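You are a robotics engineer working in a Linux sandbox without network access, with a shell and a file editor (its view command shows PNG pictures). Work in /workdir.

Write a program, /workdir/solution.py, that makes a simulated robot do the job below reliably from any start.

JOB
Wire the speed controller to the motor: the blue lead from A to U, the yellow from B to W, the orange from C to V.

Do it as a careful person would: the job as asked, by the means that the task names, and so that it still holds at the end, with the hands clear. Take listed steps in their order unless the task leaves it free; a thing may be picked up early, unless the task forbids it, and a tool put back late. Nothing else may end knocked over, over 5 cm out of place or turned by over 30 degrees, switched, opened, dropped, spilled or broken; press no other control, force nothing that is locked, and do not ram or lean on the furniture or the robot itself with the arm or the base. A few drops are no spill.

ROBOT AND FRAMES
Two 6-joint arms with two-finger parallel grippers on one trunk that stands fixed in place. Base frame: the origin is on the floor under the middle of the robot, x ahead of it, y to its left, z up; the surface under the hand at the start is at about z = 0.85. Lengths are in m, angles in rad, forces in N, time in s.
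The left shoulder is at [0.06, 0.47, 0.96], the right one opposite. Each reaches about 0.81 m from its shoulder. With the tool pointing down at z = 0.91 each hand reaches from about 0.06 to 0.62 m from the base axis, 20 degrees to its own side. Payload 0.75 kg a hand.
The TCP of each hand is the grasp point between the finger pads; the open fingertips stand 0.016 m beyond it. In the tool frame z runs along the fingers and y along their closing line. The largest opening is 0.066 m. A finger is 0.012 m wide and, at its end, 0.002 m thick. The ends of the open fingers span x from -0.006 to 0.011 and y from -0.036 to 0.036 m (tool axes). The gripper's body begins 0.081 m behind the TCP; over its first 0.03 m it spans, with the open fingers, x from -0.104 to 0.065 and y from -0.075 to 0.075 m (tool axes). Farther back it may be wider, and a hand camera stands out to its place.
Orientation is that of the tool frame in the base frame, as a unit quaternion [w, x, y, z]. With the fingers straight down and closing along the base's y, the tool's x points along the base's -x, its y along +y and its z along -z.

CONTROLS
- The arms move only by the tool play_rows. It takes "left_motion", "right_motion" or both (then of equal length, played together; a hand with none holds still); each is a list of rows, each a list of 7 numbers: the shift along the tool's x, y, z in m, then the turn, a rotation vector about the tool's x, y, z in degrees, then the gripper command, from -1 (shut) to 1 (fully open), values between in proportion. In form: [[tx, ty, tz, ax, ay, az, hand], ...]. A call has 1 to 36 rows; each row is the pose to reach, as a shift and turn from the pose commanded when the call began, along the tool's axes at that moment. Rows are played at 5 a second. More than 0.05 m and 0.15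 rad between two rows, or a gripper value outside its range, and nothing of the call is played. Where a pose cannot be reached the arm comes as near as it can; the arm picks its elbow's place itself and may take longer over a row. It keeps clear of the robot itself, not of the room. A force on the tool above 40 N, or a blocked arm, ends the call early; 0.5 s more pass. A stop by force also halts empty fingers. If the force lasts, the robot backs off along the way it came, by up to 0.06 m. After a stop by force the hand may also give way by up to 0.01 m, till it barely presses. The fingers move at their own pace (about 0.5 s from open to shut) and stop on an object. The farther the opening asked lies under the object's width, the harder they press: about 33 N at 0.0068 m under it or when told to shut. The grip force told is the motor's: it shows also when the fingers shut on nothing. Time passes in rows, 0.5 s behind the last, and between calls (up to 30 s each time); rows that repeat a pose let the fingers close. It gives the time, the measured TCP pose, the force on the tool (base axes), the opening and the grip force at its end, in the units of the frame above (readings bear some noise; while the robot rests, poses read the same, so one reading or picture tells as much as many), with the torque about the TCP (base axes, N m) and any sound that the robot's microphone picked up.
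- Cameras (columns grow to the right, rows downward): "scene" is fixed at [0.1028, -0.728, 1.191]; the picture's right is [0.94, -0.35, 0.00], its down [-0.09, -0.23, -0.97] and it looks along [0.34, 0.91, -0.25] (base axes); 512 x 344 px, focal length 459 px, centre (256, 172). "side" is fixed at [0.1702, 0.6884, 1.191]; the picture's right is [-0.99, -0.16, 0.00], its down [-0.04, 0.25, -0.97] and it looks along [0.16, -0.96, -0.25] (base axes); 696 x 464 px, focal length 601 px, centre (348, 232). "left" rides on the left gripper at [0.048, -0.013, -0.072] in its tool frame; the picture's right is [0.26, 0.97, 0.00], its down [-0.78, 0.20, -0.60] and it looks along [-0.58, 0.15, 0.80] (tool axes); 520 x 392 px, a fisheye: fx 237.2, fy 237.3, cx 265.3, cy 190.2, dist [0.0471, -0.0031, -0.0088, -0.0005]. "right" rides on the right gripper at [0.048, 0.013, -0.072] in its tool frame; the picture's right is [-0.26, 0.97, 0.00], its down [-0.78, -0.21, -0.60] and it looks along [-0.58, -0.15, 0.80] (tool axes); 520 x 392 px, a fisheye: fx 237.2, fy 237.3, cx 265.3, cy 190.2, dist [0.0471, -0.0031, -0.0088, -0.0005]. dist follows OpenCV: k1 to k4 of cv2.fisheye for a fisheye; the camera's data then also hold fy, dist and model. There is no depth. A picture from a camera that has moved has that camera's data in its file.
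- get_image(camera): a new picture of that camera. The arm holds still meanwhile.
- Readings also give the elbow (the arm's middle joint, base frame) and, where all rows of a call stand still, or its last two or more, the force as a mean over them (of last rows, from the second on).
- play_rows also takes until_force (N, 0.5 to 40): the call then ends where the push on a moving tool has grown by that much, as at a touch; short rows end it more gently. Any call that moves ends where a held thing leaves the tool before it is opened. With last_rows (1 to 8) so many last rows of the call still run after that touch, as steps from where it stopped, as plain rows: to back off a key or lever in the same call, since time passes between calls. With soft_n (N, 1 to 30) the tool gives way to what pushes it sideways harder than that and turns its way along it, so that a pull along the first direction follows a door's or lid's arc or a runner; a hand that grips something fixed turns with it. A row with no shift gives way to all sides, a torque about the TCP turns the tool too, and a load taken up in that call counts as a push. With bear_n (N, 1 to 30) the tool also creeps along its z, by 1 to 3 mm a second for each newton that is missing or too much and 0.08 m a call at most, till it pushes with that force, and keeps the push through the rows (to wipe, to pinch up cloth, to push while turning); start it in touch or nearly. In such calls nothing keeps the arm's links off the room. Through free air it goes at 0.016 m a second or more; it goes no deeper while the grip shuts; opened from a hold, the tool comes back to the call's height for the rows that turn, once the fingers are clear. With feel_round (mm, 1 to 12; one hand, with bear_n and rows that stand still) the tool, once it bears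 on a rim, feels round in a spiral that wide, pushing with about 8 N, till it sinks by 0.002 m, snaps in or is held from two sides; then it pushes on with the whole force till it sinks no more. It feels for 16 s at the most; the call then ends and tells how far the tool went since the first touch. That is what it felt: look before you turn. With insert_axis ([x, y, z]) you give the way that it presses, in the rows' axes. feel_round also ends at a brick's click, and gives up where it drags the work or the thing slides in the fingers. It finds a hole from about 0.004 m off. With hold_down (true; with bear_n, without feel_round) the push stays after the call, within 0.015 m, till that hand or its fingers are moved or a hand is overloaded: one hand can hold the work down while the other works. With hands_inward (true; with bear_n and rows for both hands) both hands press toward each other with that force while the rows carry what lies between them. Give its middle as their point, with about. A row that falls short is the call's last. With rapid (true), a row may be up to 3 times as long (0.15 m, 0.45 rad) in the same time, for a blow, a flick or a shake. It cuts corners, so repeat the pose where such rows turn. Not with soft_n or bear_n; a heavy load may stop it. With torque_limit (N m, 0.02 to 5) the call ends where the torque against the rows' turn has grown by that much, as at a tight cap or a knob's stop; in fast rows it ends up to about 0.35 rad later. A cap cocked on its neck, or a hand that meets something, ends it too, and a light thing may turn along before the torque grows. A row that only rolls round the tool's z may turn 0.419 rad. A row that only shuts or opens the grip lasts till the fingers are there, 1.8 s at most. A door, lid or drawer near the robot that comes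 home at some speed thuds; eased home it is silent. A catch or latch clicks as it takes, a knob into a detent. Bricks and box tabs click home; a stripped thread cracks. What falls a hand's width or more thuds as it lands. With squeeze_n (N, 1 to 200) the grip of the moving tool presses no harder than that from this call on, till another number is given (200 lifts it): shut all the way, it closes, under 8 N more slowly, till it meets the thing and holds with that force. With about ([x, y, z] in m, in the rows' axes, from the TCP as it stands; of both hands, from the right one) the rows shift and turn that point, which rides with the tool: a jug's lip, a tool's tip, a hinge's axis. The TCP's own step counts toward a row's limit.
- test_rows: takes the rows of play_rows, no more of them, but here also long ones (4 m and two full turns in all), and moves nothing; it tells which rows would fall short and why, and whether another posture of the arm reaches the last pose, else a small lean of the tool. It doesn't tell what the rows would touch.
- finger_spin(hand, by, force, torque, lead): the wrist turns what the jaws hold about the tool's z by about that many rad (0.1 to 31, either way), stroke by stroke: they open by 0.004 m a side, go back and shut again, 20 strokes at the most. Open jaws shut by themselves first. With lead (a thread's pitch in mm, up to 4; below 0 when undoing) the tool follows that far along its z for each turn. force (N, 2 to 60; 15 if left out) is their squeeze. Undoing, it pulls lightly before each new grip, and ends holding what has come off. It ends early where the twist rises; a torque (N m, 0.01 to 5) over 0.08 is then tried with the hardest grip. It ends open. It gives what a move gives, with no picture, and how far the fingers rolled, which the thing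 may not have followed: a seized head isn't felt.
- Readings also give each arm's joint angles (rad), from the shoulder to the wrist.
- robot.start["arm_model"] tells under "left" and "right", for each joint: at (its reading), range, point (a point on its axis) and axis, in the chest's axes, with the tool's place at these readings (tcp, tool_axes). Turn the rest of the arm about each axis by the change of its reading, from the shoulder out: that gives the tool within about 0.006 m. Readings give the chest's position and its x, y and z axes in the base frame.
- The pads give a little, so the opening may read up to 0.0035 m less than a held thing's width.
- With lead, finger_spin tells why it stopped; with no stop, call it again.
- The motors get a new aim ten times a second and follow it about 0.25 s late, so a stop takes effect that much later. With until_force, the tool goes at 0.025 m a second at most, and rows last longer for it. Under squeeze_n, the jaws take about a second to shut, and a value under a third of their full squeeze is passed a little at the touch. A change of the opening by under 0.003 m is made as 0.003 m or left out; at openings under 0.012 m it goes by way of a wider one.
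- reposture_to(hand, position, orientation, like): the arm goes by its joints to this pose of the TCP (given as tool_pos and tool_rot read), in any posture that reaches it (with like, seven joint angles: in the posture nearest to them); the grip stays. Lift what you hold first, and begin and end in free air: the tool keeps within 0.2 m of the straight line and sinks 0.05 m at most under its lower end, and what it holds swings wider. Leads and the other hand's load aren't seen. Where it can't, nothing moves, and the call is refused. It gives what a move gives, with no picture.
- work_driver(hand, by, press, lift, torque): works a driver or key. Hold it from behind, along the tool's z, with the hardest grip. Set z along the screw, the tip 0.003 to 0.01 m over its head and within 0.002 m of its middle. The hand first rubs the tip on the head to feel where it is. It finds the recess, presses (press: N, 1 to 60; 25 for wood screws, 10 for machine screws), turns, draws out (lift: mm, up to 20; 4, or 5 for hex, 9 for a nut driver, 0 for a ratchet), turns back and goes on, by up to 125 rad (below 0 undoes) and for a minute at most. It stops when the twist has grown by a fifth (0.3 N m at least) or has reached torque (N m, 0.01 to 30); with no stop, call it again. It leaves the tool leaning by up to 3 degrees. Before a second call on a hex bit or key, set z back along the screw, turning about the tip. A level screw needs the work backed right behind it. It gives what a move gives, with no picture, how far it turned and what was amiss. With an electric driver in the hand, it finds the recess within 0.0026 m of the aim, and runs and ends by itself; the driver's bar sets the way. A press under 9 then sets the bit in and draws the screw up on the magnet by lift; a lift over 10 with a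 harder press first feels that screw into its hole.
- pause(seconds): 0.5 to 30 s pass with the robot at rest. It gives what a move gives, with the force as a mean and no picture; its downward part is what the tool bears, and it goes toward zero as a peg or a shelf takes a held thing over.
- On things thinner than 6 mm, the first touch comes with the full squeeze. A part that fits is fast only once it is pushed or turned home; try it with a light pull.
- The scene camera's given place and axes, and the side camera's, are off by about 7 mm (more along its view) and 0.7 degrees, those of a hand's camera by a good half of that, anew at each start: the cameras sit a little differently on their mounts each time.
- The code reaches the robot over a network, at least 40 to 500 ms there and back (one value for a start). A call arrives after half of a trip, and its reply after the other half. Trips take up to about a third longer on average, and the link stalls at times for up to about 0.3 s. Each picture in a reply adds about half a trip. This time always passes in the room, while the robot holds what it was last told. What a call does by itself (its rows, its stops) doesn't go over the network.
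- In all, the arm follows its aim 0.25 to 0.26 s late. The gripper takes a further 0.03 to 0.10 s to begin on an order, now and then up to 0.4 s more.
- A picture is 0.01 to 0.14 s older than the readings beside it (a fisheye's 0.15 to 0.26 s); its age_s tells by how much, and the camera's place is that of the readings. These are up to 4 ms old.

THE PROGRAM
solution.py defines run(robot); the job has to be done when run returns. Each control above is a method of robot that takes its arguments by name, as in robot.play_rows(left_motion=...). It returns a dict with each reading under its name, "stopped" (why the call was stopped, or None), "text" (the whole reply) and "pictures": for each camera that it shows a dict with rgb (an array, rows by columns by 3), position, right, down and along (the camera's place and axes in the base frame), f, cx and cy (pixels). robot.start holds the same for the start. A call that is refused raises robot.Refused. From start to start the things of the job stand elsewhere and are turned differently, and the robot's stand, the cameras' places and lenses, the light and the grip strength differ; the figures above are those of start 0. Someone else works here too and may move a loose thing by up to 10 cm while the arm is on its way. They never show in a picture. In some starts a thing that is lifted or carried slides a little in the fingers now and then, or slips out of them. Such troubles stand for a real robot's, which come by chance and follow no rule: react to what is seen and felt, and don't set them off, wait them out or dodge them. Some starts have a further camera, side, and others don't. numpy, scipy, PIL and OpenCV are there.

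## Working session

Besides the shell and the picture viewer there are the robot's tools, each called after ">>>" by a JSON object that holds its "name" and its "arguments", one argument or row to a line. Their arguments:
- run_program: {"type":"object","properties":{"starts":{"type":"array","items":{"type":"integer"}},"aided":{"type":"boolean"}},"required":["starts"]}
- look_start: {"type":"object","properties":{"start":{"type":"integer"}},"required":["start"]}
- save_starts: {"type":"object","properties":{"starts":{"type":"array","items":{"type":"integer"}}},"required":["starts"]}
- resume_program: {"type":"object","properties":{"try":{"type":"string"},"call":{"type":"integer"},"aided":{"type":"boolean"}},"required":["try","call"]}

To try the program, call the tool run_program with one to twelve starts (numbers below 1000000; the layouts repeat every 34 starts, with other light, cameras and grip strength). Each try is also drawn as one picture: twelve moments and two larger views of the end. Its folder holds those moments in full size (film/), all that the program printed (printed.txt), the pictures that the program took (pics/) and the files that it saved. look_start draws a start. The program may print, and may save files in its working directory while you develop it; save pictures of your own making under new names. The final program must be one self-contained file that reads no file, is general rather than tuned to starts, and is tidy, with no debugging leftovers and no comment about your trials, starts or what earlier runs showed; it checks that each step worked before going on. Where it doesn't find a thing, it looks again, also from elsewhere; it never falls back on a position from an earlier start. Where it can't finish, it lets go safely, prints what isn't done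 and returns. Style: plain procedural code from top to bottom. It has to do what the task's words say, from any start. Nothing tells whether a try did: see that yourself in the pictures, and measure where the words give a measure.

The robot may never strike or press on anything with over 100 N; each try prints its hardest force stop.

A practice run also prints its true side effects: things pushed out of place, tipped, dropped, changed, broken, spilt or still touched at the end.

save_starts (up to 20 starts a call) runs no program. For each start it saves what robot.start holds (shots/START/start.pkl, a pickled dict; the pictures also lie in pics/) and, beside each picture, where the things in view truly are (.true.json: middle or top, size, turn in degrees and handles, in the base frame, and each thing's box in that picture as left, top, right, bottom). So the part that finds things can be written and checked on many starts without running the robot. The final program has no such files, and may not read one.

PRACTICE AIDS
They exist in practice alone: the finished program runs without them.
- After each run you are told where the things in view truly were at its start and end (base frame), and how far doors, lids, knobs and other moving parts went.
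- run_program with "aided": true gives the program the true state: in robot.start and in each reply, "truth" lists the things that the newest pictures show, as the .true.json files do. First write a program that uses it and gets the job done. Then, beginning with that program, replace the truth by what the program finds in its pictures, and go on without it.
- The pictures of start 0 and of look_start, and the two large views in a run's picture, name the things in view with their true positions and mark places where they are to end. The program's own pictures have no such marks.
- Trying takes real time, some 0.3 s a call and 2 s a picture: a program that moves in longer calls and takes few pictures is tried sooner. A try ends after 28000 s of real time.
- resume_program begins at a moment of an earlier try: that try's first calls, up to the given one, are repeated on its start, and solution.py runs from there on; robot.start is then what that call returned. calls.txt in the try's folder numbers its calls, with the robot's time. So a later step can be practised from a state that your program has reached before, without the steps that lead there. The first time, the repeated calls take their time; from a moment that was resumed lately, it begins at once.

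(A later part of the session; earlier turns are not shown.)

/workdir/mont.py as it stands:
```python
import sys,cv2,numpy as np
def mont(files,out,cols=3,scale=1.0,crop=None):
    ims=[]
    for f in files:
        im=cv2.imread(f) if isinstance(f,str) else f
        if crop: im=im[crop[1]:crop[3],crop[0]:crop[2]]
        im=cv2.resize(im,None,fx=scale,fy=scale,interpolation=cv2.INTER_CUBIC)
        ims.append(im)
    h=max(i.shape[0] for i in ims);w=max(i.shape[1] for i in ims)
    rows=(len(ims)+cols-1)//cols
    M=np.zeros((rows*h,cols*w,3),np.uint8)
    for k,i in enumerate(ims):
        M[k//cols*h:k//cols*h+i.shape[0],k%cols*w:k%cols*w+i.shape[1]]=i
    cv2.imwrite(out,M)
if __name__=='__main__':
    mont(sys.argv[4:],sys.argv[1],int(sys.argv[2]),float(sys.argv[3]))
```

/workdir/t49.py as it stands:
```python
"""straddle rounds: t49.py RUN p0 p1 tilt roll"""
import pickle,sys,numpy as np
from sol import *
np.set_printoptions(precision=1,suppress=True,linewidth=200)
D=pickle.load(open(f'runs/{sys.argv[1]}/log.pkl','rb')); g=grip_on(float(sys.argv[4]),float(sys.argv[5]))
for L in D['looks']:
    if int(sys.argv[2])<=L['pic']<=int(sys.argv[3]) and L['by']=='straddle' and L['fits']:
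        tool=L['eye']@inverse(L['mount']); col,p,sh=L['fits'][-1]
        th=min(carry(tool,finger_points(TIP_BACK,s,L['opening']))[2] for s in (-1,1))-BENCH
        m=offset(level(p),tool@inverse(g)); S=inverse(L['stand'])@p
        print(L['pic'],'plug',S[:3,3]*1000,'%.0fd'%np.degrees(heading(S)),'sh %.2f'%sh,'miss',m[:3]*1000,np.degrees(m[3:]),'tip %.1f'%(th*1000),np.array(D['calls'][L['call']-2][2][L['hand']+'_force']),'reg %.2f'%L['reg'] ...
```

```bash
cd /workdir && python3 t49.py 024_start19 26 31 0.26 0; grep -A14 "insert W" runs/024_start29/trace.txt | cut -c1-150; grep -A3 "insert V" runs/024_start26/trace.txt | cut -c1-150 | head -4; python3 t49.py 024_start21 57 64 0.26 0.17;  python3 show.py 024_start19 28 29 30 -f -c 3 -s 1 -z 110,0,420,300; cp v/a.png v/b.png; python3 show.py 024_start26 107 108 109 -f -c 3 -s 1 -z 110,0,420,300; python3 -c "
import cv2,numpy as np
a,b=cv2.imread('v/b.png'),cv2.imread('v/a.png'); cv2.imwrite('v/a.png',np.vstack([a,b]))"
```

```text
27 plug [-46.2   8.7   9.2] -10d sh 1.00 miss [-10.4   0.3  64. ] [0.3 0.1 1.2] tip 67.2 [-1.6  1.8 -0.1] reg 0.97 37
28 plug [-46.9   9.9   8.7] -9d sh 1.00 miss [-10.4  -0.3  17.8] [ 0.2  0.  -0.5] tip 20.5 [ 0.3 -0.8  2.6] reg 1.00 8
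29 plug [-43.5   7.8   7.7] -5d sh 0.98 miss [-2.1 -5.8  9.6] [-1.5 -1.5 -4.9] tip 10.5 [ 0.8 -3.2 13.1] reg 0.00 0
30 plug [-42.2   7.5   8.4] -5d sh 1.00 miss [-8.7 -4.8 10.1] [-1.9 -1.7 -0.7] tip 11.5 [-3.  -0.3 16.7] reg 0.00 3
[194 p64 398s]   insert W 0.22 (-0.04, -1.3, 0.6, 0.0)
[201 p66 417s]       press True [ 7.6 -1.7 27.8] [ 13.1 -39.4  59.5]
[205 p68 424s]       tip [ 2.8 -8.9  5.1] [-2.   0.1  6.6] sh 0.77 36 [-4.4 -4.1 -0.9]
[207 p68 434s]       push False 0.3F-12,-4,-1 0.7F-16,-5,-2 helper [-0.3  0.2 -0.1]
[209 p69 436s]       NOT INSIDE
[216 p72 447s]       tip [1.5 1.9 2.9] [-1.9  1.5  4.4] sh 0.75 38 [-5.9 -4.   0. ]
[218 p72 456s]       push False 1.7F-12,-5,0 2.7F-17,-5,0 helper [-0.2 -0.1 -0.1]
[220 p73 459s]       NOT INSIDE
[227 p76 469s]       tip [1.7 2.8 1.9] [-1.9  2.5  3.4] sh 0.73 35 [-7.8 -5.5 -0.6]
[229 p76 478s]       push False 1.6F-13,-5,0 2.7F-16,-5,-2 helper [-0.1 -0.  -0.1]
[231 p77 481s]       NOT INSIDE
[238 p80 491s]       tip [ 5.1  1.4 -1.8] [ 2.   0.4 -0.2] sh 0.79 31 [-6.  -4.9 -1.3]
[240 p80 501s]       push False 6.1F-7,0,-3 11.5F-11,-2,-3 helper [ 0.  -0.  -0.1]
[242 p81 506s]       push True 3.0F-18,-3,-3 helper [ 0.   0.1 -0.1]
[248 p81 517s]     seated
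[342 p109 623s]   insert V 0.35 (-0.04, -1.3, 0.6, -0.26)
[344 p110 628s]       not held 0.29 0.0106 pitch 0.01
[344 p110 628s]   set down (-97,-88,5 -40d)
[348 p110 640s]     NOT SEATED
58 plug [-112.9   12.5    7.7] -28d sh 1.00 miss [-13.7  -3.7  73.4] [-10.4   0.2  -0.1] tip 75.1 [-3.  -8.4 -1.7] reg 1.00 47
59 plug [-114.7   14.6   10.5] -29d sh 1.00 miss [-7.1  1.7 15.6] [-9.3  0.  -0. ] tip 20.0 [1.2 0.7 1.9] reg 1.00 51
60 plug [-113.8   14.1    8.9] -29d sh 0.98 miss [ 1.5  0.8 -4.2] [-9.5 -0.2  0.1] tip -1.3 [-0.4 -1.3  5.2] reg 1.00 30
61 plug [-113.8   14.6    8.7] -29d sh 0.96 miss [-5.6 -1.5 -3.8] [-9.4  0.1  0.3] tip -1.1 [-2.3  0.6 10.5] reg 1.00 30
62 plug [-106.3    9.4    9.5] -31d sh 0.44 miss [-1.2 -0.9 -4.6] [-9.6 -0.4  3. ] tip -1.2 [-1.2  1.9 11.1] reg 1.00 30
63 plug [-108.2   10.7   11.5] -33d sh 0.40 miss [12.1  0.1 -5.4] [-9.1 -0.2  1.3] tip -0.1 [-0.9  0.   6.7] reg 1.00 29
```

View /workdir/v/a.png

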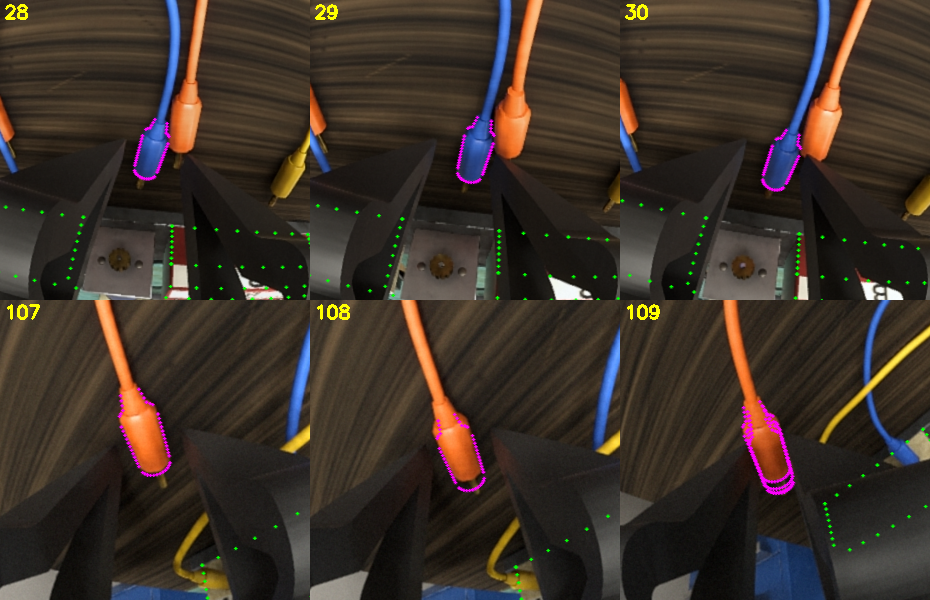

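```bash
cd /workdir && ls && wc -l src/*.py && cat src/h_handling.py
```

```text
G.pkl
MN.pkl
__pycache__
an1.py
an2.py
br.py
build.py
crops.py
dev.py
dev_solution.py
e1.py
e2.py
e3.py
e4.py
e5.py
e6.py
ed.py
fing.pkl
fing.py
fing2.py
kin.py
lay.pkl
lay.py
mont.py
old_g_handling.py
per.py
pics
rec.py
resume.py
runs
shots
show.py
sol.py
solution.py
src
src_v3
src_v4
src_v5
src_v6
src_v7
src_v8
st1.py
st2.py
st3.pkl
st3.py
st4.pkl
st4.py
st5.py
start0
summ.py
t1.pkl
t1.py
t1.txt
t10.py
t11.py
t12.py
t13.py
t14.py
t15.py
t16.py
t17.py
t18.py
t19.py
t2.py
t20.py
t21.py
t22.py
t23.pkl
t23.py
t24.py
t25.py
t26.pkl
t26.py
t27.py
t28.py
t29.py
t3.py
t30.py
t31.pkl
t31.py
t32.py
t33.py
t34.py
t35.py
t36.py
t37.py
t38.pkl
t38.py
t39.py
t4.py
t40.py
t41.py
t42.py
t43.py
t44.pkl
t44.py
t45.py
t46.py
t47.py
t48.py
t49.py
t5.py
t50.py
t6.py
t7.py
t8.py
t9.py
top.py
top2.py
top3.py
tr.py
tr.sh
trace.txt
v
va.py
vb.py
vc.py
vd.py
ve.py
vis.py
zoom.py
   89 src/a_geometry.py
  141 src/b_pictures.py
  124 src/c_stand.py
   95 src/d_plugs.py
  252 src/e_arms.py
  145 src/f_looking.py
  145 src/g_planning.py
  309 src/h_handling.py
  177 src/i_wiring.py
 1477 total
# ------------------------------------------------------------------ taking and laying plugs

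# A held plug may slide along itself and pitch about the pads, but hardly move otherwise.
PIVOT = np.eye(6) + GRIP_BEHIND * np.block([[np.zeros((3, 3)), np.cross(X, np.eye(3)).T * -1], [np.zeros((3, 6))]])
HELD, TIPPED = (PIVOT @ variances(0.004, 0.0004, 0.00015, 1e-4, pitch, 0.006) @ PIVOT.T for pitch in (0.04, 0.1))
PICK_OPENING, RELEASE_OPENING, LEAD_IN, MOST_PITCH = 0.026, 0.021, 0.01, 0.23
FOREMOST = np.array([(-0.028, 0, 0.023), (-0.008, -0.016, 0.01), (-0.008, 0.016, 0.01)])


def refind_plug(view, colour, guess, spread):
    """A lying plug's pose near where it is thought to be, or None."""
    score = lambda x, smooth: plug_scores(view, colour, guess @ frames(x))
    x, best = search(score, variances(spread, spread, 1e-4, 1e-4, 1e-4, 20 * spread), (1500, 500, 300))
    pose, share = fit_plug(view, colour, shifted(nudged(guess, x), (BENCH + RADIUS - guess[2, 3]) * Z / 2), LYING)
    return pose if best > 0.15 and share > 0.33 and best + share > 0.85 else None


def grips_plug(arm):
    return arm["asked"] == 0 and 0.0085 < arm["opening"] < 0.0135


def see_held(cell, arm, colour, view):
    """Updates the held plug's pose in the tool frame from this view; tells whether it is still held well."""
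    tool = tool_pose(cell, arm)
    taken = tool @ arm["taken"]
    pose, share = fit_plug(view, colour, taken, HELD, offset(arm["taken"], shifted(arm["held"], -arm["farther"])))
    tipped, tipped_share = max((fit_plug(view, colour, taken, TIPPED, PIVOT @ (-0.003 * pitch, 0, 0, 0, -pitch, 0))
                                for pitch in (-0.2, 0.2, 0.4)), key=lambda fit: fit[1])
    slipped = abs(offset(taken, tipped)[4]) > MOST_PITCH and tipped_share > share + 0.05
    arm["held"] = shifted(inverse(tool) @ (tipped if slipped else pose), arm["farther"])
    return share > 0.3 and grips_plug(arm) and not slipped


def tip_height(cell, arm):
    """How high the lower fingertip is over the bench."""
    return min(carry(tool_pose(cell, arm), finger_points(TIP_BACK, side, arm["opening"]))[2] for side in (-1, 1)) - BENCH


def straddle(cell, arm, colour, plug, grip):
    """Brings the open fingers astride a lying plug, sliding in from behind, under any finished lead that arches over it.

    Gives the plug's pose as last seen, or None if the fingers aren't in place."""
    grasp = lambda height, back=0.0: shifted(level(plug) @ frame(fix - back * X) @ grip_on(*grip), height * Z)
    miss = lambda: offset(level(plug), tool_pose(cell, arm) @ inverse(grip_on(*grip)))
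    stand_aside(cell, other_arm(cell, arm))
    arm["asked"], back, fix = PICK_OPENING, max(run_up(cell, plug, grip[2]), LEAD_IN), np.zeros(3)
    for height, spread in ((HOVER, 0.012), (0.016, 0.004)):
        if not move(cell, arm, grasp(height, back)):
            return None
        seen = refind_plug(look(cell, arm), colour, plug, spread)
        if seen is None and height == HOVER:
            return None
        plug = plug if seen is None else seen
    for leeway in np.array([1, 1.3, 1.4, 1.5]) * (1 if grip[2] == GRIP_BEHIND else 2):
        down = min(0, BENCH + RADIUS - plug[2, 3]) - 0.003
        if not move(cell, arm, grasp(0.007, back), grasp(0.005), grasp(down), pace=0.008, free=False):
            return None
        fix, back = fix - miss()[:3] * (0.7, 0.7, 0), LEAD_IN
        view = look(cell, arm)
        seen = refind_plug(view, colour, plug, 0.003)
        if seen is not None:
            # The fingertips stand on the bench, which tells how far from the camera the plug truly lies.
            middle = carry(seen, -GRIP_BEHIND * X)
            ray = middle - view["eye"][:3, 3]
            plug = shifted(seen, ray / ray[2] * (BENCH + tip_height(cell, arm) + RADIUS - middle[2]))
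        if (np.abs(miss()[[0, 1, 5]]) < leeway * np.array([0.0025, 0.004, 0.12])).all():
            return plug
        move(cell, arm, shifted(tool_pose(cell, arm), 0.008 * Z), pace=0.008, free=False)
    return None


def close_on(cell, arm, plug):
    """Shuts the fingers, which centre the plug and turn it into line, and keeps its pose in the tool frame."""
    set_opening(cell, arm, 0)
    to_tool = inverse(tool_pose(cell, arm))
    held = to_tool @ level(plug)
    along, middle = unit(held[:3, 0] * (1, 0, 1)), carry(to_tool @ plug, -GRIP_BEHIND * X)
    middle -= held[:3, 1] * middle[1] / held[1, 1]
    arm["taken"] = arm["held"] = frame(middle + GRIP_BEHIND * along, np.array([along, Y, np.cross(along, Y)]).T)
    arm["farther"] = np.zeros(3)


def withdraw(cell, arm):
    """Backs out from under the finished leads before rising, so that no cord rides up on the fingers or the pin."""
    tool, back = tool_pose(cell, arm), -stand_pose(cell)[:3, 0]
    distance = way_out(cell, carry(tool, FOREMOST), back)
    arm["lifted_at"] = shifted(tool, distance * back)
    heights = (0.003, HOVER) if distance else (HOVER,)
    if tip_height(cell, arm) < HOVER / 2:
        move(cell, arm, *[within_reach(cell, arm, shifted(arm["lifted_at"], height * Z)) for height in heights], pace=0.015)


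def let_go(cell, arm):
    set_opening(cell, arm, RELEASE_OPENING)
    rise(cell, arm)


def set_down(cell, arm, place):
    """Carries what the fingers hold over the leads to this tool pose, round the stand's end if need be, and lets go."""
    rise(cell, arm, place[2, 3] + HOVER - BENCH)
    carry_to(cell, arm, shifted(place, HOVER * Z))
    move(cell, arm, shifted(place, -0.001 * Z), pace=0.012, free=False)
    let_go(cell, arm)


def put_back(cell, arm):
    """Ends a try that went wrong: whatever the fingers still hold is set down where it was lifted."""
    if arm["asked"] == 0 and arm["opening"] > 0.002:
        set_down(cell, arm, arm["lifted_at"])
    else:
        let_go(cell, arm)


def carry_to(cell, arm, goal):
    """Carries the held plug to a tool pose, round the stand's end if it was lying beside it."""
    stand, tool = stand_pose(cell), tool_pose(cell, arm)
    x, y, _ = carry(inverse(stand) @ tool @ arm["held"], PIN * X)
    beside = [shifted(tool, -(x + 0.04) * stand[:3, 0])] if x > -0.01 and abs(y) > OUTER else []
    return move(cell, arm, *beside, goal, pace=0.02)


def pick(cell, arm, colour, plug, grip):
    """Takes a lying plug by its body and lifts it; tells whether it is held. If not, the hand ends empty."""
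    plug = straddle(cell, arm, colour, plug, grip)
    if plug is not None:
        close_on(cell, arm, plug)
        if not grips_plug(arm):
            set_opening(cell, arm, PICK_OPENING)
    withdraw(cell, arm)
    held = grips_plug(arm) and see_held(cell, arm, colour, look(cell, arm))
    cell["misses"] = 0 if held else cell["misses"] + 1
    if not held:
        put_back(cell, arm)
    return held


def draw_out(cell, colour, plug):
    """Drags a plug back by its cord, away from whatever hinders the fingers; tells whether a hand could try."""
    back = -level(plug)[:3, 0]
    shift = max(way_out(cell, plug[None, :3, 3], back), 0.035) * back
    if carry(inverse(stand_pose(cell)), plug[:3, 3] + shift)[0] < -0.16:
        return False
    for arm in sorted(cell["arms"], key=lambda arm: -arm["side"] * plug[1, 3]):
        grip = choose_grip(cell, arm, plug, TILTS, CORD_BEHIND)
        if grip:
            if straddle(cell, arm, colour, plug, grip) is not None:
                set_opening(cell, arm, 0)
                move(cell, arm, shifted(tool_pose(cell, arm), shift + 0.003 * Z), pace=0.012, free=False)
                set_opening(cell, arm, PICK_OPENING)
            withdraw(cell, arm)
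            cell["misses"] = 0
            return True
    return False


# ------------------------------------------------------------------ plugging in

SWEEP_HEIGHTS = (-0.001, -0.0032, 0.0012, -0.001, -0.0052, 0.0032)
FIRST_FORCES, FIRM_FORCES, SHOVING_FORCES = (9, 13), (17, 21, 25), (17, 23, 28, 32)
HOLDING, NECK_BEHIND = np.array([-6, 0, -26]), BODY + 0.008


def press_stand(cell, helper, spot):
    """Holds the stand down with the other hand's fingertips; tells whether they bear on it."""
    helper["asked"] = 0
    aloof = within_reach(cell, helper, shifted(on_top(cell, spot, 0.04), -0.07 * on_top(cell, spot, 0)[:3, 2]))
    if not move(cell, helper, aloof, pace=BRISK) or not move(cell, helper, on_top(cell, spot, 0.025)):
        return False
    look(cell, helper)
    move(cell, helper, on_top(cell, spot, 0.012), on_top(cell, spot, -0.003), pace=0.01, free=False)
    lean(cell, helper, stand_pose(cell)[:3, :3] @ HOLDING)
    unsettle_stand(cell, 0.0005, 0.004)
    return helper["load"][2] > 15


def release_stand(cell, helper, spot):
    if apart(tool_pose(cell, helper), on_top(cell, spot, 0)) < 0.05:
        if helper["load"][2] > 10:
            lean(cell, helper, np.zeros(3))
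        tool = tool_pose(cell, helper)
        move(cell, helper, within_reach(cell, helper, shifted(tool, 0.04 * Z - 0.07 * tool[:3, 2])), free=False)


def pin_offset(cell, arm, name):
    """Where the held pin's tip is from the socket's mouth, in the stand's axes."""
    return carry(inverse(in_socket(cell, name, 0)) @ tool_pose(cell, arm) @ arm["held"], PIN * X)


def enter(cell, arm, colour, name, roll, height):
    """Draws the pin's tip across the socket with a light push, so that it drops in.

    Tells whether it did, or None if the plug was lost."""
    def goal(depth, aside):
        shift = stand_pose(cell)[:3, :3] @ (0, -arm["side"] * aside, height)
        return shifted(at_socket(cell, name, PIN - depth, arm["held"], roll), shift)
    near = move(cell, arm, goal(PIN - APPROACH, -0.004), goal(-0.004, -0.004), pace=0.008)
    if not near or not see_held(cell, arm, colour, look(cell, arm)):
        return None
    glide(cell, arm, 4 * stand_pose(cell)[:3, 0], [goal(0, aside) for aside in np.linspace(-0.0045, 0.0055, 14)])
    if not see_held(cell, arm, colour, look(cell, arm)):
        return None
    tip = pin_offset(cell, arm, name)
    if -arm["side"] * tip[1] - 2 * tip[0] < 0.002:
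        return True
    # The tip bears on the face, which tells how far from the camera the plug truly is.
    ray = carry(arm["held"], PIN * X) - arm["mount"][:3, 3]
    fix = -0.7 * np.clip(tip[0], -0.005, 0.005) * ray / (ray @ arm["held"][:3, 0])
    arm["farther"], arm["held"] = arm["farther"] + fix, shifted(arm["held"], fix)
    return False


def back_off(cell, arm, name):
    """Draws the pin straight back until its tip is clear of the face."""
    lean(cell, arm, np.zeros(3))
    distance = max(pin_offset(cell, arm, name)[0] + 0.009, 0.002)
    move(cell, arm, shifted(tool_pose(cell, arm), -distance * stand_pose(cell)[:3, 0]), pace=0.008, free=False)


def push(cell, arm, roll, forces):
    """Rocks the plug about its pin, so that it can't jam, and pushes with one force after another till it snaps in."""
    helper, angles = other_arm(cell, arm), np.linspace(0, 2 * np.pi, 15)
    holding, start = tool_pose(cell, helper), tool_pose(cell, arm)
    rocking = [frame(rotation=turn((0, 0.055 * np.sin(angle), 0.02 * np.sin(2 * angle)))) for angle in angles]
    for force in forces:
        astray = apart(start, tool_pose(cell, arm)) > 0.016 or apart(holding, tool_pose(cell, helper)) > 0.008
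        if "snap" in cell["heard"] or astray:
            break
        axes = (stand_pose(cell) @ frame(rotation=turn(roll * X)))[:3, :3]
        pivot = arm["held"] @ frame(0.011 * X)
        centre = frame((tool_pose(cell, arm) @ pivot)[:3, 3], axes)
        if not glide(cell, arm, force * axes[:, 0], [centre @ rock @ inverse(pivot) for rock in rocking]):
            break


def ease_off(cell, arm):
    lean(cell, arm, 2 * stand_pose(cell)[:3, 0])
    unsettle_stand(cell, 0.002, 0.015)


def push_home(cell, arm, colour, name, roll):
    """Pushes a pin that seems to have found its socket; tells whether it went in, to the snap or short of it."""
    depth = pin_offset(cell, arm, name)[0]
    push(cell, arm, roll, FIRST_FORCES)
    inside, travel = "snap" in cell["heard"], pin_offset(cell, arm, name)[0] - depth
    if not inside:
        see_held(cell, arm, colour, look(cell, arm))
        inside = grips_plug(arm) and pin_offset(cell, arm, name)[0] > (0.005 if travel > 0.0035 else 0.007)
    if inside:
        push(cell, arm, roll, FIRM_FORCES)
    ease_off(cell, arm)
    return inside


def seat(cell, arm, colour, name, roll, spot):
    """Seeks the socket at one height after another and pushes the plug in; tells whether it sticks in the socket."""
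    for height in SWEEP_HEIGHTS:
        cell["heard"] = ""
        entered = enter(cell, arm, colour, name, roll, height)
        if "snap" in cell["heard"] or entered and push_home(cell, arm, colour, name, roll):
            return True
        back_off(cell, arm, name)
        held = entered is False or see_held(cell, arm, colour, look(cell, arm))
        if entered and pin_offset(cell, arm, name)[0] > 0.004:
            return True
        if entered is None or not held or apart(tool_pose(cell, other_arm(cell, arm)), on_top(cell, spot, 0)) > 0.012:
            break
    return False


def insert(cell, arm, colour, name, roll, spot):
    """Brings the held plug down before its socket, over the other leads, and seats it. The hands end empty."""
    helper = other_arm(cell, arm)
    over = lambda: shifted(at_socket(cell, name, APPROACH, arm["held"], roll), OVER_SOCKET * Z)
    if carry_to(cell, arm, over()):
        view = look(cell, arm, wary=True)
        ready = view["fit"] and see_held(cell, arm, colour, view) and apart(tool_pose(cell, arm), over()) < 0.022
        if ready and press_stand(cell, helper, spot) and seat(cell, arm, colour, name, roll, spot):
            set_opening(cell, arm, RELEASE_OPENING)
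            if "snap" in cell["heard"]:
                cell["plugged"][name] = colour
    release_stand(cell, helper, spot)
    put_back(cell, arm)


def shove(cell, name, colour, gap, plan):
    """Pushes home a plug that sticks out of its socket, holding it by the neck so that the fingers bear on its body."""
    arm, (tilt, roll, spot) = inserter(cell, name), plan
    helper = other_arm(cell, arm)
    arm["held"] = inverse(grip_on(tilt, 0, NECK_BEHIND))
    grasp = lambda height: shifted(at_socket(cell, name, gap, arm["held"], roll), height * Z)
    stand_aside(cell, helper)
    rise(cell, arm)
    arm["asked"], cell["heard"] = RELEASE_OPENING, ""
    cell["checked"].add(name)
    if move(cell, arm, grasp(OVER_SOCKET)) and look(cell, arm)["fit"] and press_stand(cell, helper, spot):
        for height in (0.016, 0):
            move(cell, arm, grasp(height + 0.006), grasp(height), pace=0.008)
            look(cell, arm)
        set_opening(cell, arm, 0)
        if arm["opening"] > 0.003:
            push(cell, arm, roll, SHOVING_FORCES)
            ease_off(cell, arm)
        if "snap" in cell["heard"]:
            cell["plugged"][name] = colour
        set_opening(cell, arm, RELEASE_OPENING)
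    release_stand(cell, helper, spot)
    rise(cell, arm)
```

```bash
cd /workdir && cat src/i_wiring.py src/g_planning.py
```

```text
# ------------------------------------------------------------------ wiring

# Where a hand looks down from, in the stand's frame; the later places serve when a plug isn't found.
OUTLOOKS = ((-0.115, 0.11, 0.26), (-0.17, 0.115, 0.19), (-0.06, 0.24, 0.24))
SEATED = variances(0.004, 0.0005, 0.0005, 1e-4, 0.02, 0.02)
FLUSH, UNLATCHED, DEEPEST_RUN_UP, TRIES = 0.0022, 0.0042, 0.04, 14


def look_down(cell, outlook):
    """The views of both hands from this place on their own sides."""
    arms = sorted(cell["arms"], key=lambda arm: arm["side"] * (tool_pose(cell, arm)[1, 3] - stand_pose(cell)[1, 3]))
    poses = [frame(np.multiply(outlook, (1, arm["side"], 1)), hand_axes(-0.12 * arm["side"], 0, -0.15 * arm["side"]))
             for arm in arms]
    return [look_from(cell, arm, stand_pose(cell) @ pose) for arm, pose in zip(arms, poses)]


def survey(cell):
    """Views of the stand and the bench before it, or None if the stand isn't found."""
    for _ in range(2):
        unsettle_stand(cell, 0.001, 0.005)
        views = look_down(cell, OUTLOOKS[0])
        if all(view["fit"] > GOOD_FIT for view in views):
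            return views
        if not find_stand(cell):
            break
    return None


def seat_gap(view, colour, name):
    """How far a plug of this colour stands out of this socket: inf if there is none, nan if the view doesn't tell."""
    seated = view["stand"] @ frame(SOCKETS[name])
    poses = np.array([seated @ frame(shift) for shift in lattice(range(0, -12, -1), range(-3, 4))])
    scores = plug_scores(view, colour, poses)
    if not view["fit"] or hidden_share(view, seated) > 0.35:
        return np.nan
    if scores.max() < 0.2:
        return np.inf
    pose, share = fit_plug(view, colour, poses[scores.argmax()], SEATED)
    return -offset(seated, pose)[0] if scores.max() > 0.5 and share > 0.55 else np.nan


def check_sockets(cell, views):
    """Checks each socket, from close by if it doesn't look as believed; gives the gaps of plugs that need a shove."""
    sticking = {}
    for colour, names in LEADS.items():
        for name in names:
            arm, snapped = inserter(cell, name), name in cell["plugged"]
            allowed = UNLATCHED if name in cell["checked"] else FLUSH
            gap = seat_gap(min(views, key=lambda view: apart(view["eye"], in_socket(cell, name, 0))), colour, name)
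            if gap > allowed if snapped else gap < np.inf:
                stand_aside(cell, other_arm(cell, arm))
                over = shifted(at_socket(cell, name, 0.005, inverse(grip_on(TILTS[0])), -0.2 * arm["side"]), 0.065 * Z)
                gap = seat_gap(look_from(cell, arm, over), colour, name)
                if gap < FLUSH:
                    cell["checked"].add(name)
            if gap > UNLATCHED:
                cell["plugged"].pop(name, None)
            elif gap < FLUSH:
                cell["plugged"][name] = colour
            if (allowed if name in cell["plugged"] else FLUSH) < gap < np.inf:
                sticking[name] = gap
    return sticking


def loose_plugs(cell, views, colour, least):
    """The lead's plugs that lie on the bench, seen with at least this quality, from left to right."""
    found, to_stand = [], inverse(stand_pose(cell))
    for view in views:
        pixel = lambda pose: project(view, carry(inverse(view["eye"]) @ pose, -BODY / 2 * X))
        seated = [pixel(view["stand"] @ frame(SOCKETS[name])) for name in LEADS[colour] if name in cell["plugged"]]
        for plug, quality in lying_plugs(view, colour):
            x, y, _ = carry(to_stand, plug[:3, 3])
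            on_bench = -0.28 < x < (0 if abs(y) < 0.15 else 0.18) and -0.36 < y < 0.45
            if quality > least and on_bench and all(np.linalg.norm(pixel(plug) - other) > 20 for other in seated):
                found.append((quality - 0.5 * apart(view["eye"], plug), plug))
    plugs = []
    for _, plug in sorted(found, key=lambda item: -item[0]):
        if all(np.linalg.norm(carry(plug, -BODY / 2 * X) - carry(other, -BODY / 2 * X)) > 0.014 for other in plugs):
            plugs.append(plug)
    return sorted(plugs[:len(open_sockets(cell, colour))], key=lambda plug: -(to_stand @ plug)[1, 3])


def find_plugs(cell, views, colour):
    """The lead's loose plugs; looks from other places too until all of them are seen clearly."""
    for outlook in OUTLOOKS[1:]:
        plugs = loose_plugs(cell, views, colour, 0.58)
        if len(plugs) == len(open_sockets(cell, colour)):
            return plugs
        views += look_down(cell, outlook)
    return loose_plugs(cell, views, colour, 0.28)


def relay(cell, views, colour, name, plug, partner):
    """Lays a plug where the hand that serves its socket can take it; tells whether either hand could try."""
    options = []
    for arm in cell["arms"]:
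        grip = choose_grip(cell, arm, plug, TILTS + (0.05,))
        choice = grip and choose_place(cell, views, colour, name, plug, partner, arm, grip)
        if choice and (apart(plug, choice[1]) > 0.02 or abs(offset(plug, choice[1])[5]) > 0.5):
            options.append((*choice, arm, grip))
    if options:
        _, place, arm, grip = min(options, key=lambda option: option[0])
        if pick(cell, arm, colour, plug, grip):
            set_down(cell, arm, place @ grip_on(*grip))
    return bool(options)


def upset(cell, name, partner):
    """How far a plug that goes to this socket would drag its loose partner along or pass it by."""
    socket = in_socket(cell, name, 0.02)
    passing = 0.02 + inserter(cell, name)["side"] * (inverse(socket) @ partner)[1, 3]
    return max(apart(socket, partner) - SPAN, 3 * passing)


def next_step(cell, views, colour):
    """Does the next thing that this lead's loose plugs need; tells whether there was anything that could be tried."""
    names, plugs = open_sockets(cell, colour), find_plugs(cell, views, colour)
    if len(plugs) == 1:
        names = [min(names, key=lambda name: apart(in_socket(cell, name, 0), plugs[0]))]
    ends = {name: in_socket(cell, name, 0) for name in cell["plugged"]} | dict(zip(names, plugs))
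    partner = lambda name: ends.get(LEADS[colour].replace(name, ""))
    if any(run_up(cell, plug) > DEEPEST_RUN_UP and draw_out(cell, colour, plug) for plug in plugs):
        return True
    ready, misplaced = {}, []
    for name, plug in zip(names, plugs):
        plan = plan_insertion(cell, name)
        grip = plan and choose_grip(cell, inserter(cell, name), plug, plan[:1])
        if grip:
            ready[name] = grip, plan
        elif plan:
            misplaced.append(name)
    if len(ready) == 2 and min(upset(cell, name, partner(name)) for name in ready) > 0.03:
        misplaced.append(max(names, key=lambda name: apart(in_socket(cell, name, 0), ends[name])))
    for name in misplaced:
        if cell["misses"] > 1 and draw_out(cell, colour, ends[name]):
            return True
        if relay(cell, views, colour, name, ends[name], partner(name)) or name not in ready and draw_out(cell, colour, ends[name]):
            return True
    if not ready:
        return False
    trouble = lambda name: max(upset(cell, name, partner(name)), 0) + 0.3 * run_up(cell, partner(name))
    name = min(ready, key=trouble) if len(ready) == 2 else next(iter(ready))
    arm, (grip, plan) = inserter(cell, name), ready[name]
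    if not (cell["misses"] > 1 and draw_out(cell, colour, ends[name])) and pick(cell, arm, colour, ends[name], grip):
        insert(cell, arm, colour, name, *plan[1:])
    return True


def wire(cell):
    """Works on the leads in their order, with a fresh look before every step, until all are in or out of tries."""
    tries = dict.fromkeys(LEADS, TRIES)
    while (views := survey(cell)) is not None:
        sticking = check_sockets(cell, views)
        unfinished = [colour for colour, names in LEADS.items() if open_sockets(cell, colour) or set(names) & set(sticking)]
        colour = next((colour for colour in unfinished if tries[colour] > 0), None)
        if colour is None:
            return True
        tries[colour] -= 1
        name = next((name for name in LEADS[colour] if name in sticking), None)
        plan = name and plan_insertion(cell, name)
        if plan:
            shove(cell, name, colour, sticking[name], plan)
        elif name or not next_step(cell, views, colour):
            tries[colour] -= TRIES // 2
    return False


def run(robot):
    cell = new_cell(robot)
    for arm in cell["arms"]:
        calibrate_camera(cell, arm)
    if not (find_stand(cell) and wire(cell)):
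        print("The test stand can't be found.")
    for arm in cell["arms"]:
        stand_aside(cell, arm)
    missing = [f"{colour} in {name}" for colour in LEADS for name in open_sockets(cell, colour)]
    print("Not done: " + ", ".join(missing) if missing else "All three leads are plugged in.")
# ------------------------------------------------------------------ choosing grips and places

GRIP_BEHIND, CORD_BEHIND, TILTS = 0.014, 0.045, (0.26, 0.44)
STAND_MIDDLE, STAND_HALF = np.array([0.031, 0, 0.03]), np.array([0.033, 0.155, 0.037])
PLUG_HALF = np.array([0.017, 0.012, 0.006])
CORD, ARCH_MARGIN = 0.245, 0.014
HOVER, APPROACH, OVER_SOCKET = 0.07, 0.028, 0.04


def level(pose):
    return frame(pose[:3, 3], turn(heading(pose) * Z))


def inserter(cell, name):
    return cell["arms"][name in "UVW"]


def open_sockets(cell, colour):
    return [name for name in LEADS[colour] if name not in cell["plugged"]]


def grip_on(tilt, roll=0.0, behind=GRIP_BEHIND):
    """The tool in the frame of a lying plug, with the fingertips down on the bench."""
    depth = (TIP_BACK[0] * np.sin(tilt) + TIP_BACK[2] * np.cos(tilt) - 0.006) / np.cos(tilt)
    return frame(-behind * X, hand_axes(0, tilt, roll)) @ frame(-depth * Z)


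def in_socket(cell, name, gap):
    """A plug's pose in line with a socket, with its shoulder this far from the face."""
    return stand_pose(cell) @ frame(SOCKETS[name] - gap * X)


def at_socket(cell, name, gap, held, roll):
    return in_socket(cell, name, gap) @ frame(rotation=turn(roll * X)) @ inverse(held)


def on_top(cell, spot, height):
    """The tool pose with the shut fingertips this high over a spot (y, yaw, tilt, roll) on the stand."""
    return stand_pose(cell) @ frame((0.011, spot[0], TOP + height), hand_axes(*spot[1:])) @ frame(-TIP_BACK)


def room_at_stand(cell, tool, spheres=HAND_SPHERES):
    """The hand's least distance from the stand and the plugs in it."""
    centres = carry(inverse(stand_pose(cell)) @ tool, spheres[:, :3])
    boxes = [(STAND_MIDDLE, STAND_HALF)] + [(SOCKETS[name] - PLUG_HALF[0] * X, PLUG_HALF) for name in cell["plugged"]]
    return min((np.linalg.norm(np.maximum(np.abs(centres - middle) - half, 0), axis=1) - spheres[:, 3]).min()
               for middle, half in boxes)


def under_leads(cell, points):
    """Whether each point lies inside the arch that a finished lead makes before the stand, or close to it."""
    x, y, _ = np.moveaxis(carry(inverse(stand_pose(cell)), points), -1, 0)
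    inside = np.zeros(x.shape, bool)
    for colour, names in LEADS.items():
        if not open_sockets(cell, colour):
            left, right = (SOCKETS[name][1] for name in names)
            across = np.abs(2 * y - left - right) / (left - right + 2 * ARCH_MARGIN)
            out = np.maximum(-x - BODY - CONE, 0) / (0.38 * np.sqrt(CORD ** 2 - (left - right) ** 2) + ARCH_MARGIN)
            inside |= across ** 2.5 + out ** 2.5 < 1
    return inside


def way_out(cell, points, direction):
    """How far these points have to go in this direction to be clear of the finished leads."""
    distances = np.arange(0, 0.13, 0.004)
    return distances[under_leads(cell, points + distances[:, None, None] * direction).any(1).argmin()]


def run_up(cell, plug, behind=GRIP_BEHIND):
    """How far behind their place at a lying plug the fingers have to come down, so as not to land inside an arch."""
    fingers = carry(level(plug), [(0.008 - behind, y, 0) for y in (-0.016, 0.016)])
    return way_out(cell, fingers, -level(plug)[:3, 0])


def reaches(cell, arm, tool, margin):
    """Whether the arm reaches this pose and the one from which it comes down on it."""
    return all(joints_for(cell, arm, shifted(tool, height * Z), margin=margin) is not None for height in (HOVER, 0))


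def choose_grip(cell, arm, plug, tilts, behind=GRIP_BEHIND):
    """The (tilt, roll, behind) at which this arm can take a lying plug, or None."""
    start = -run_up(cell, plug, behind) * level(plug)[:3, 0]
    for roll, tilt in product((0, 0.17, -0.17, 0.33, -0.33), tilts):
        tool = level(plug) @ grip_on(tilt, roll, behind)
        if room_at_stand(cell, tool) > 0.002 and reaches(cell, arm, tool, 0.7) and reaches(cell, arm, shifted(tool, start), 0.5):
            return tilt, roll, behind
    return None


def plan_insertion(cell, name):
    """The grip's tilt, the roll at the socket and the spot where the other hand holds the stand, or None."""
    arm = inserter(cell, name)
    helper, side = other_arm(cell, arm), arm["side"]
    beside = any(0 < side * (SOCKETS[other][1] - SOCKETS[name][1]) < 0.04 for other in cell["plugged"])
    pushes, holds = [], []
    for tilt, roll in product(TILTS, (0.1, 0.22, 0.35) if beside else (0.1, 0.22, 0.35, 0.5)):
        tools = [shifted(at_socket(cell, name, gap, inverse(grip_on(tilt)), -side * roll), height * Z)
                 for gap, height in ((0, 0), (APPROACH, OVER_SOCKET))]
        joints = [joints_for(cell, arm, tool) for tool in tools]
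        if all(q is not None for q in joints):
            spheres = [np.concatenate(part) for part in zip(*[hand_spheres(cell, arm, q) for q in joints])]
            pushes.append((0.06 * (tilt - TILTS[0]) + 0.015 * roll, tilt, -side * roll, spheres))
    for y, yaw, tilt, roll in product((0.04, -0.04, -0.085), (0, 0.45, 0.87, 1.3), (0.26, 0.44, 0.6), (0, 0.26, 0.5)):
        spot = (side * y, side * yaw, tilt, side * roll)
        joints = [joints_for(cell, helper, on_top(cell, spot, height)) for height in (0, 0.05)]
        if all(q is not None for q in joints) and room_at_stand(cell, on_top(cell, spot, 0), HAND_SPHERES[3:]) > 0.008:
            holds.append((0.15 * (0.04 - y) + 0.01 * (tilt + roll), spot, hand_spheres(cell, helper, joints[0])))
    plans = [(push_cost + hold_cost - min(gap, 0.025), (tilt, roll, spot))
             for (push_cost, tilt, roll, pushing), (hold_cost, spot, holding) in product(pushes, holds)
             for gap in [gap_between(pushing, holding)] if gap > 0.008]
    return min(plans)[1] if plans else None


def crowding(views, colour, poses):
    """How much of the bench round each of these plug poses the other leads cover."""
    around = np.array([(x, y, 0) for x in np.arange(-0.05, 0.02, 0.004) for y in np.arange(-0.028, 0.03, 0.004)])
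    weights = np.exp(-(around[:, 1] / 0.02) ** 2) * np.where(around[:, 0] < -0.03, 0.4, 1)
    fields = [np.maximum.reduce([view[other] for other in LEADS if other != colour]) for view in views]
    shown = [patch_values(view, field, inverse(view["eye"]) @ poses, around) for view, field in zip(views, fields)]
    return np.max(shown, 0) @ weights / weights.sum()


def choose_place(cell, views, colour, name, plug, partner, arm, grip):
    """A free place where arm can lay a plug for the socket's own hand, within the cord's span of its partner.

    Gives its cost and its pose, or None."""
    grid = np.meshgrid(np.arange(-0.135, -0.06, 0.01), np.arange(-0.22, 0.22, 0.01), np.arange(-0.6, 0.61, 0.3))
    grid = np.stack(grid, -1).reshape(-1, 3)
    poses, taker = stand_pose(cell) @ frames(np.insert(grid, [2, 2, 2], [RADIUS, 0, 0], 1)), inserter(cell, name)
    cost = 6 * crowding(views, colour, poses) + 0.03 * np.abs(grid[:, 2])
    cost += 0.3 * np.linalg.norm(poses[:, :2, 3] - plug[:2, 3], axis=1)
    cost += 5 * under_leads(cell, (poses @ [0.008, 0, 0, 1])[:, :3])
    other_name = LEADS[colour].replace(name, "")
    cost += 10 * np.maximum(0.04 - taker["side"] * (grid[:, 1] - SOCKETS[other_name][1]), 0)
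    if partner is not None:
        too_far = np.maximum(np.linalg.norm(poses[:, :2, 3] - partner[:2, 3], axis=1) - SPAN, 0)
        cost += too_far * (200 if other_name in cell["plugged"] else 2)
    for margin in (1.6, 1.0):
        for k in np.argsort(cost + 10 * (taker["side"] * poses[:, 1, 3] < -0.15))[:500]:
            taking = poses[k] @ grip_on(TILTS[0], -0.17 * taker["side"])
            if reaches(cell, arm, poses[k] @ grip_on(*grip), 0.7) and reaches(cell, taker, taking, margin):
                return cost[k] + 1.6 - margin, poses[k]
    return None
```

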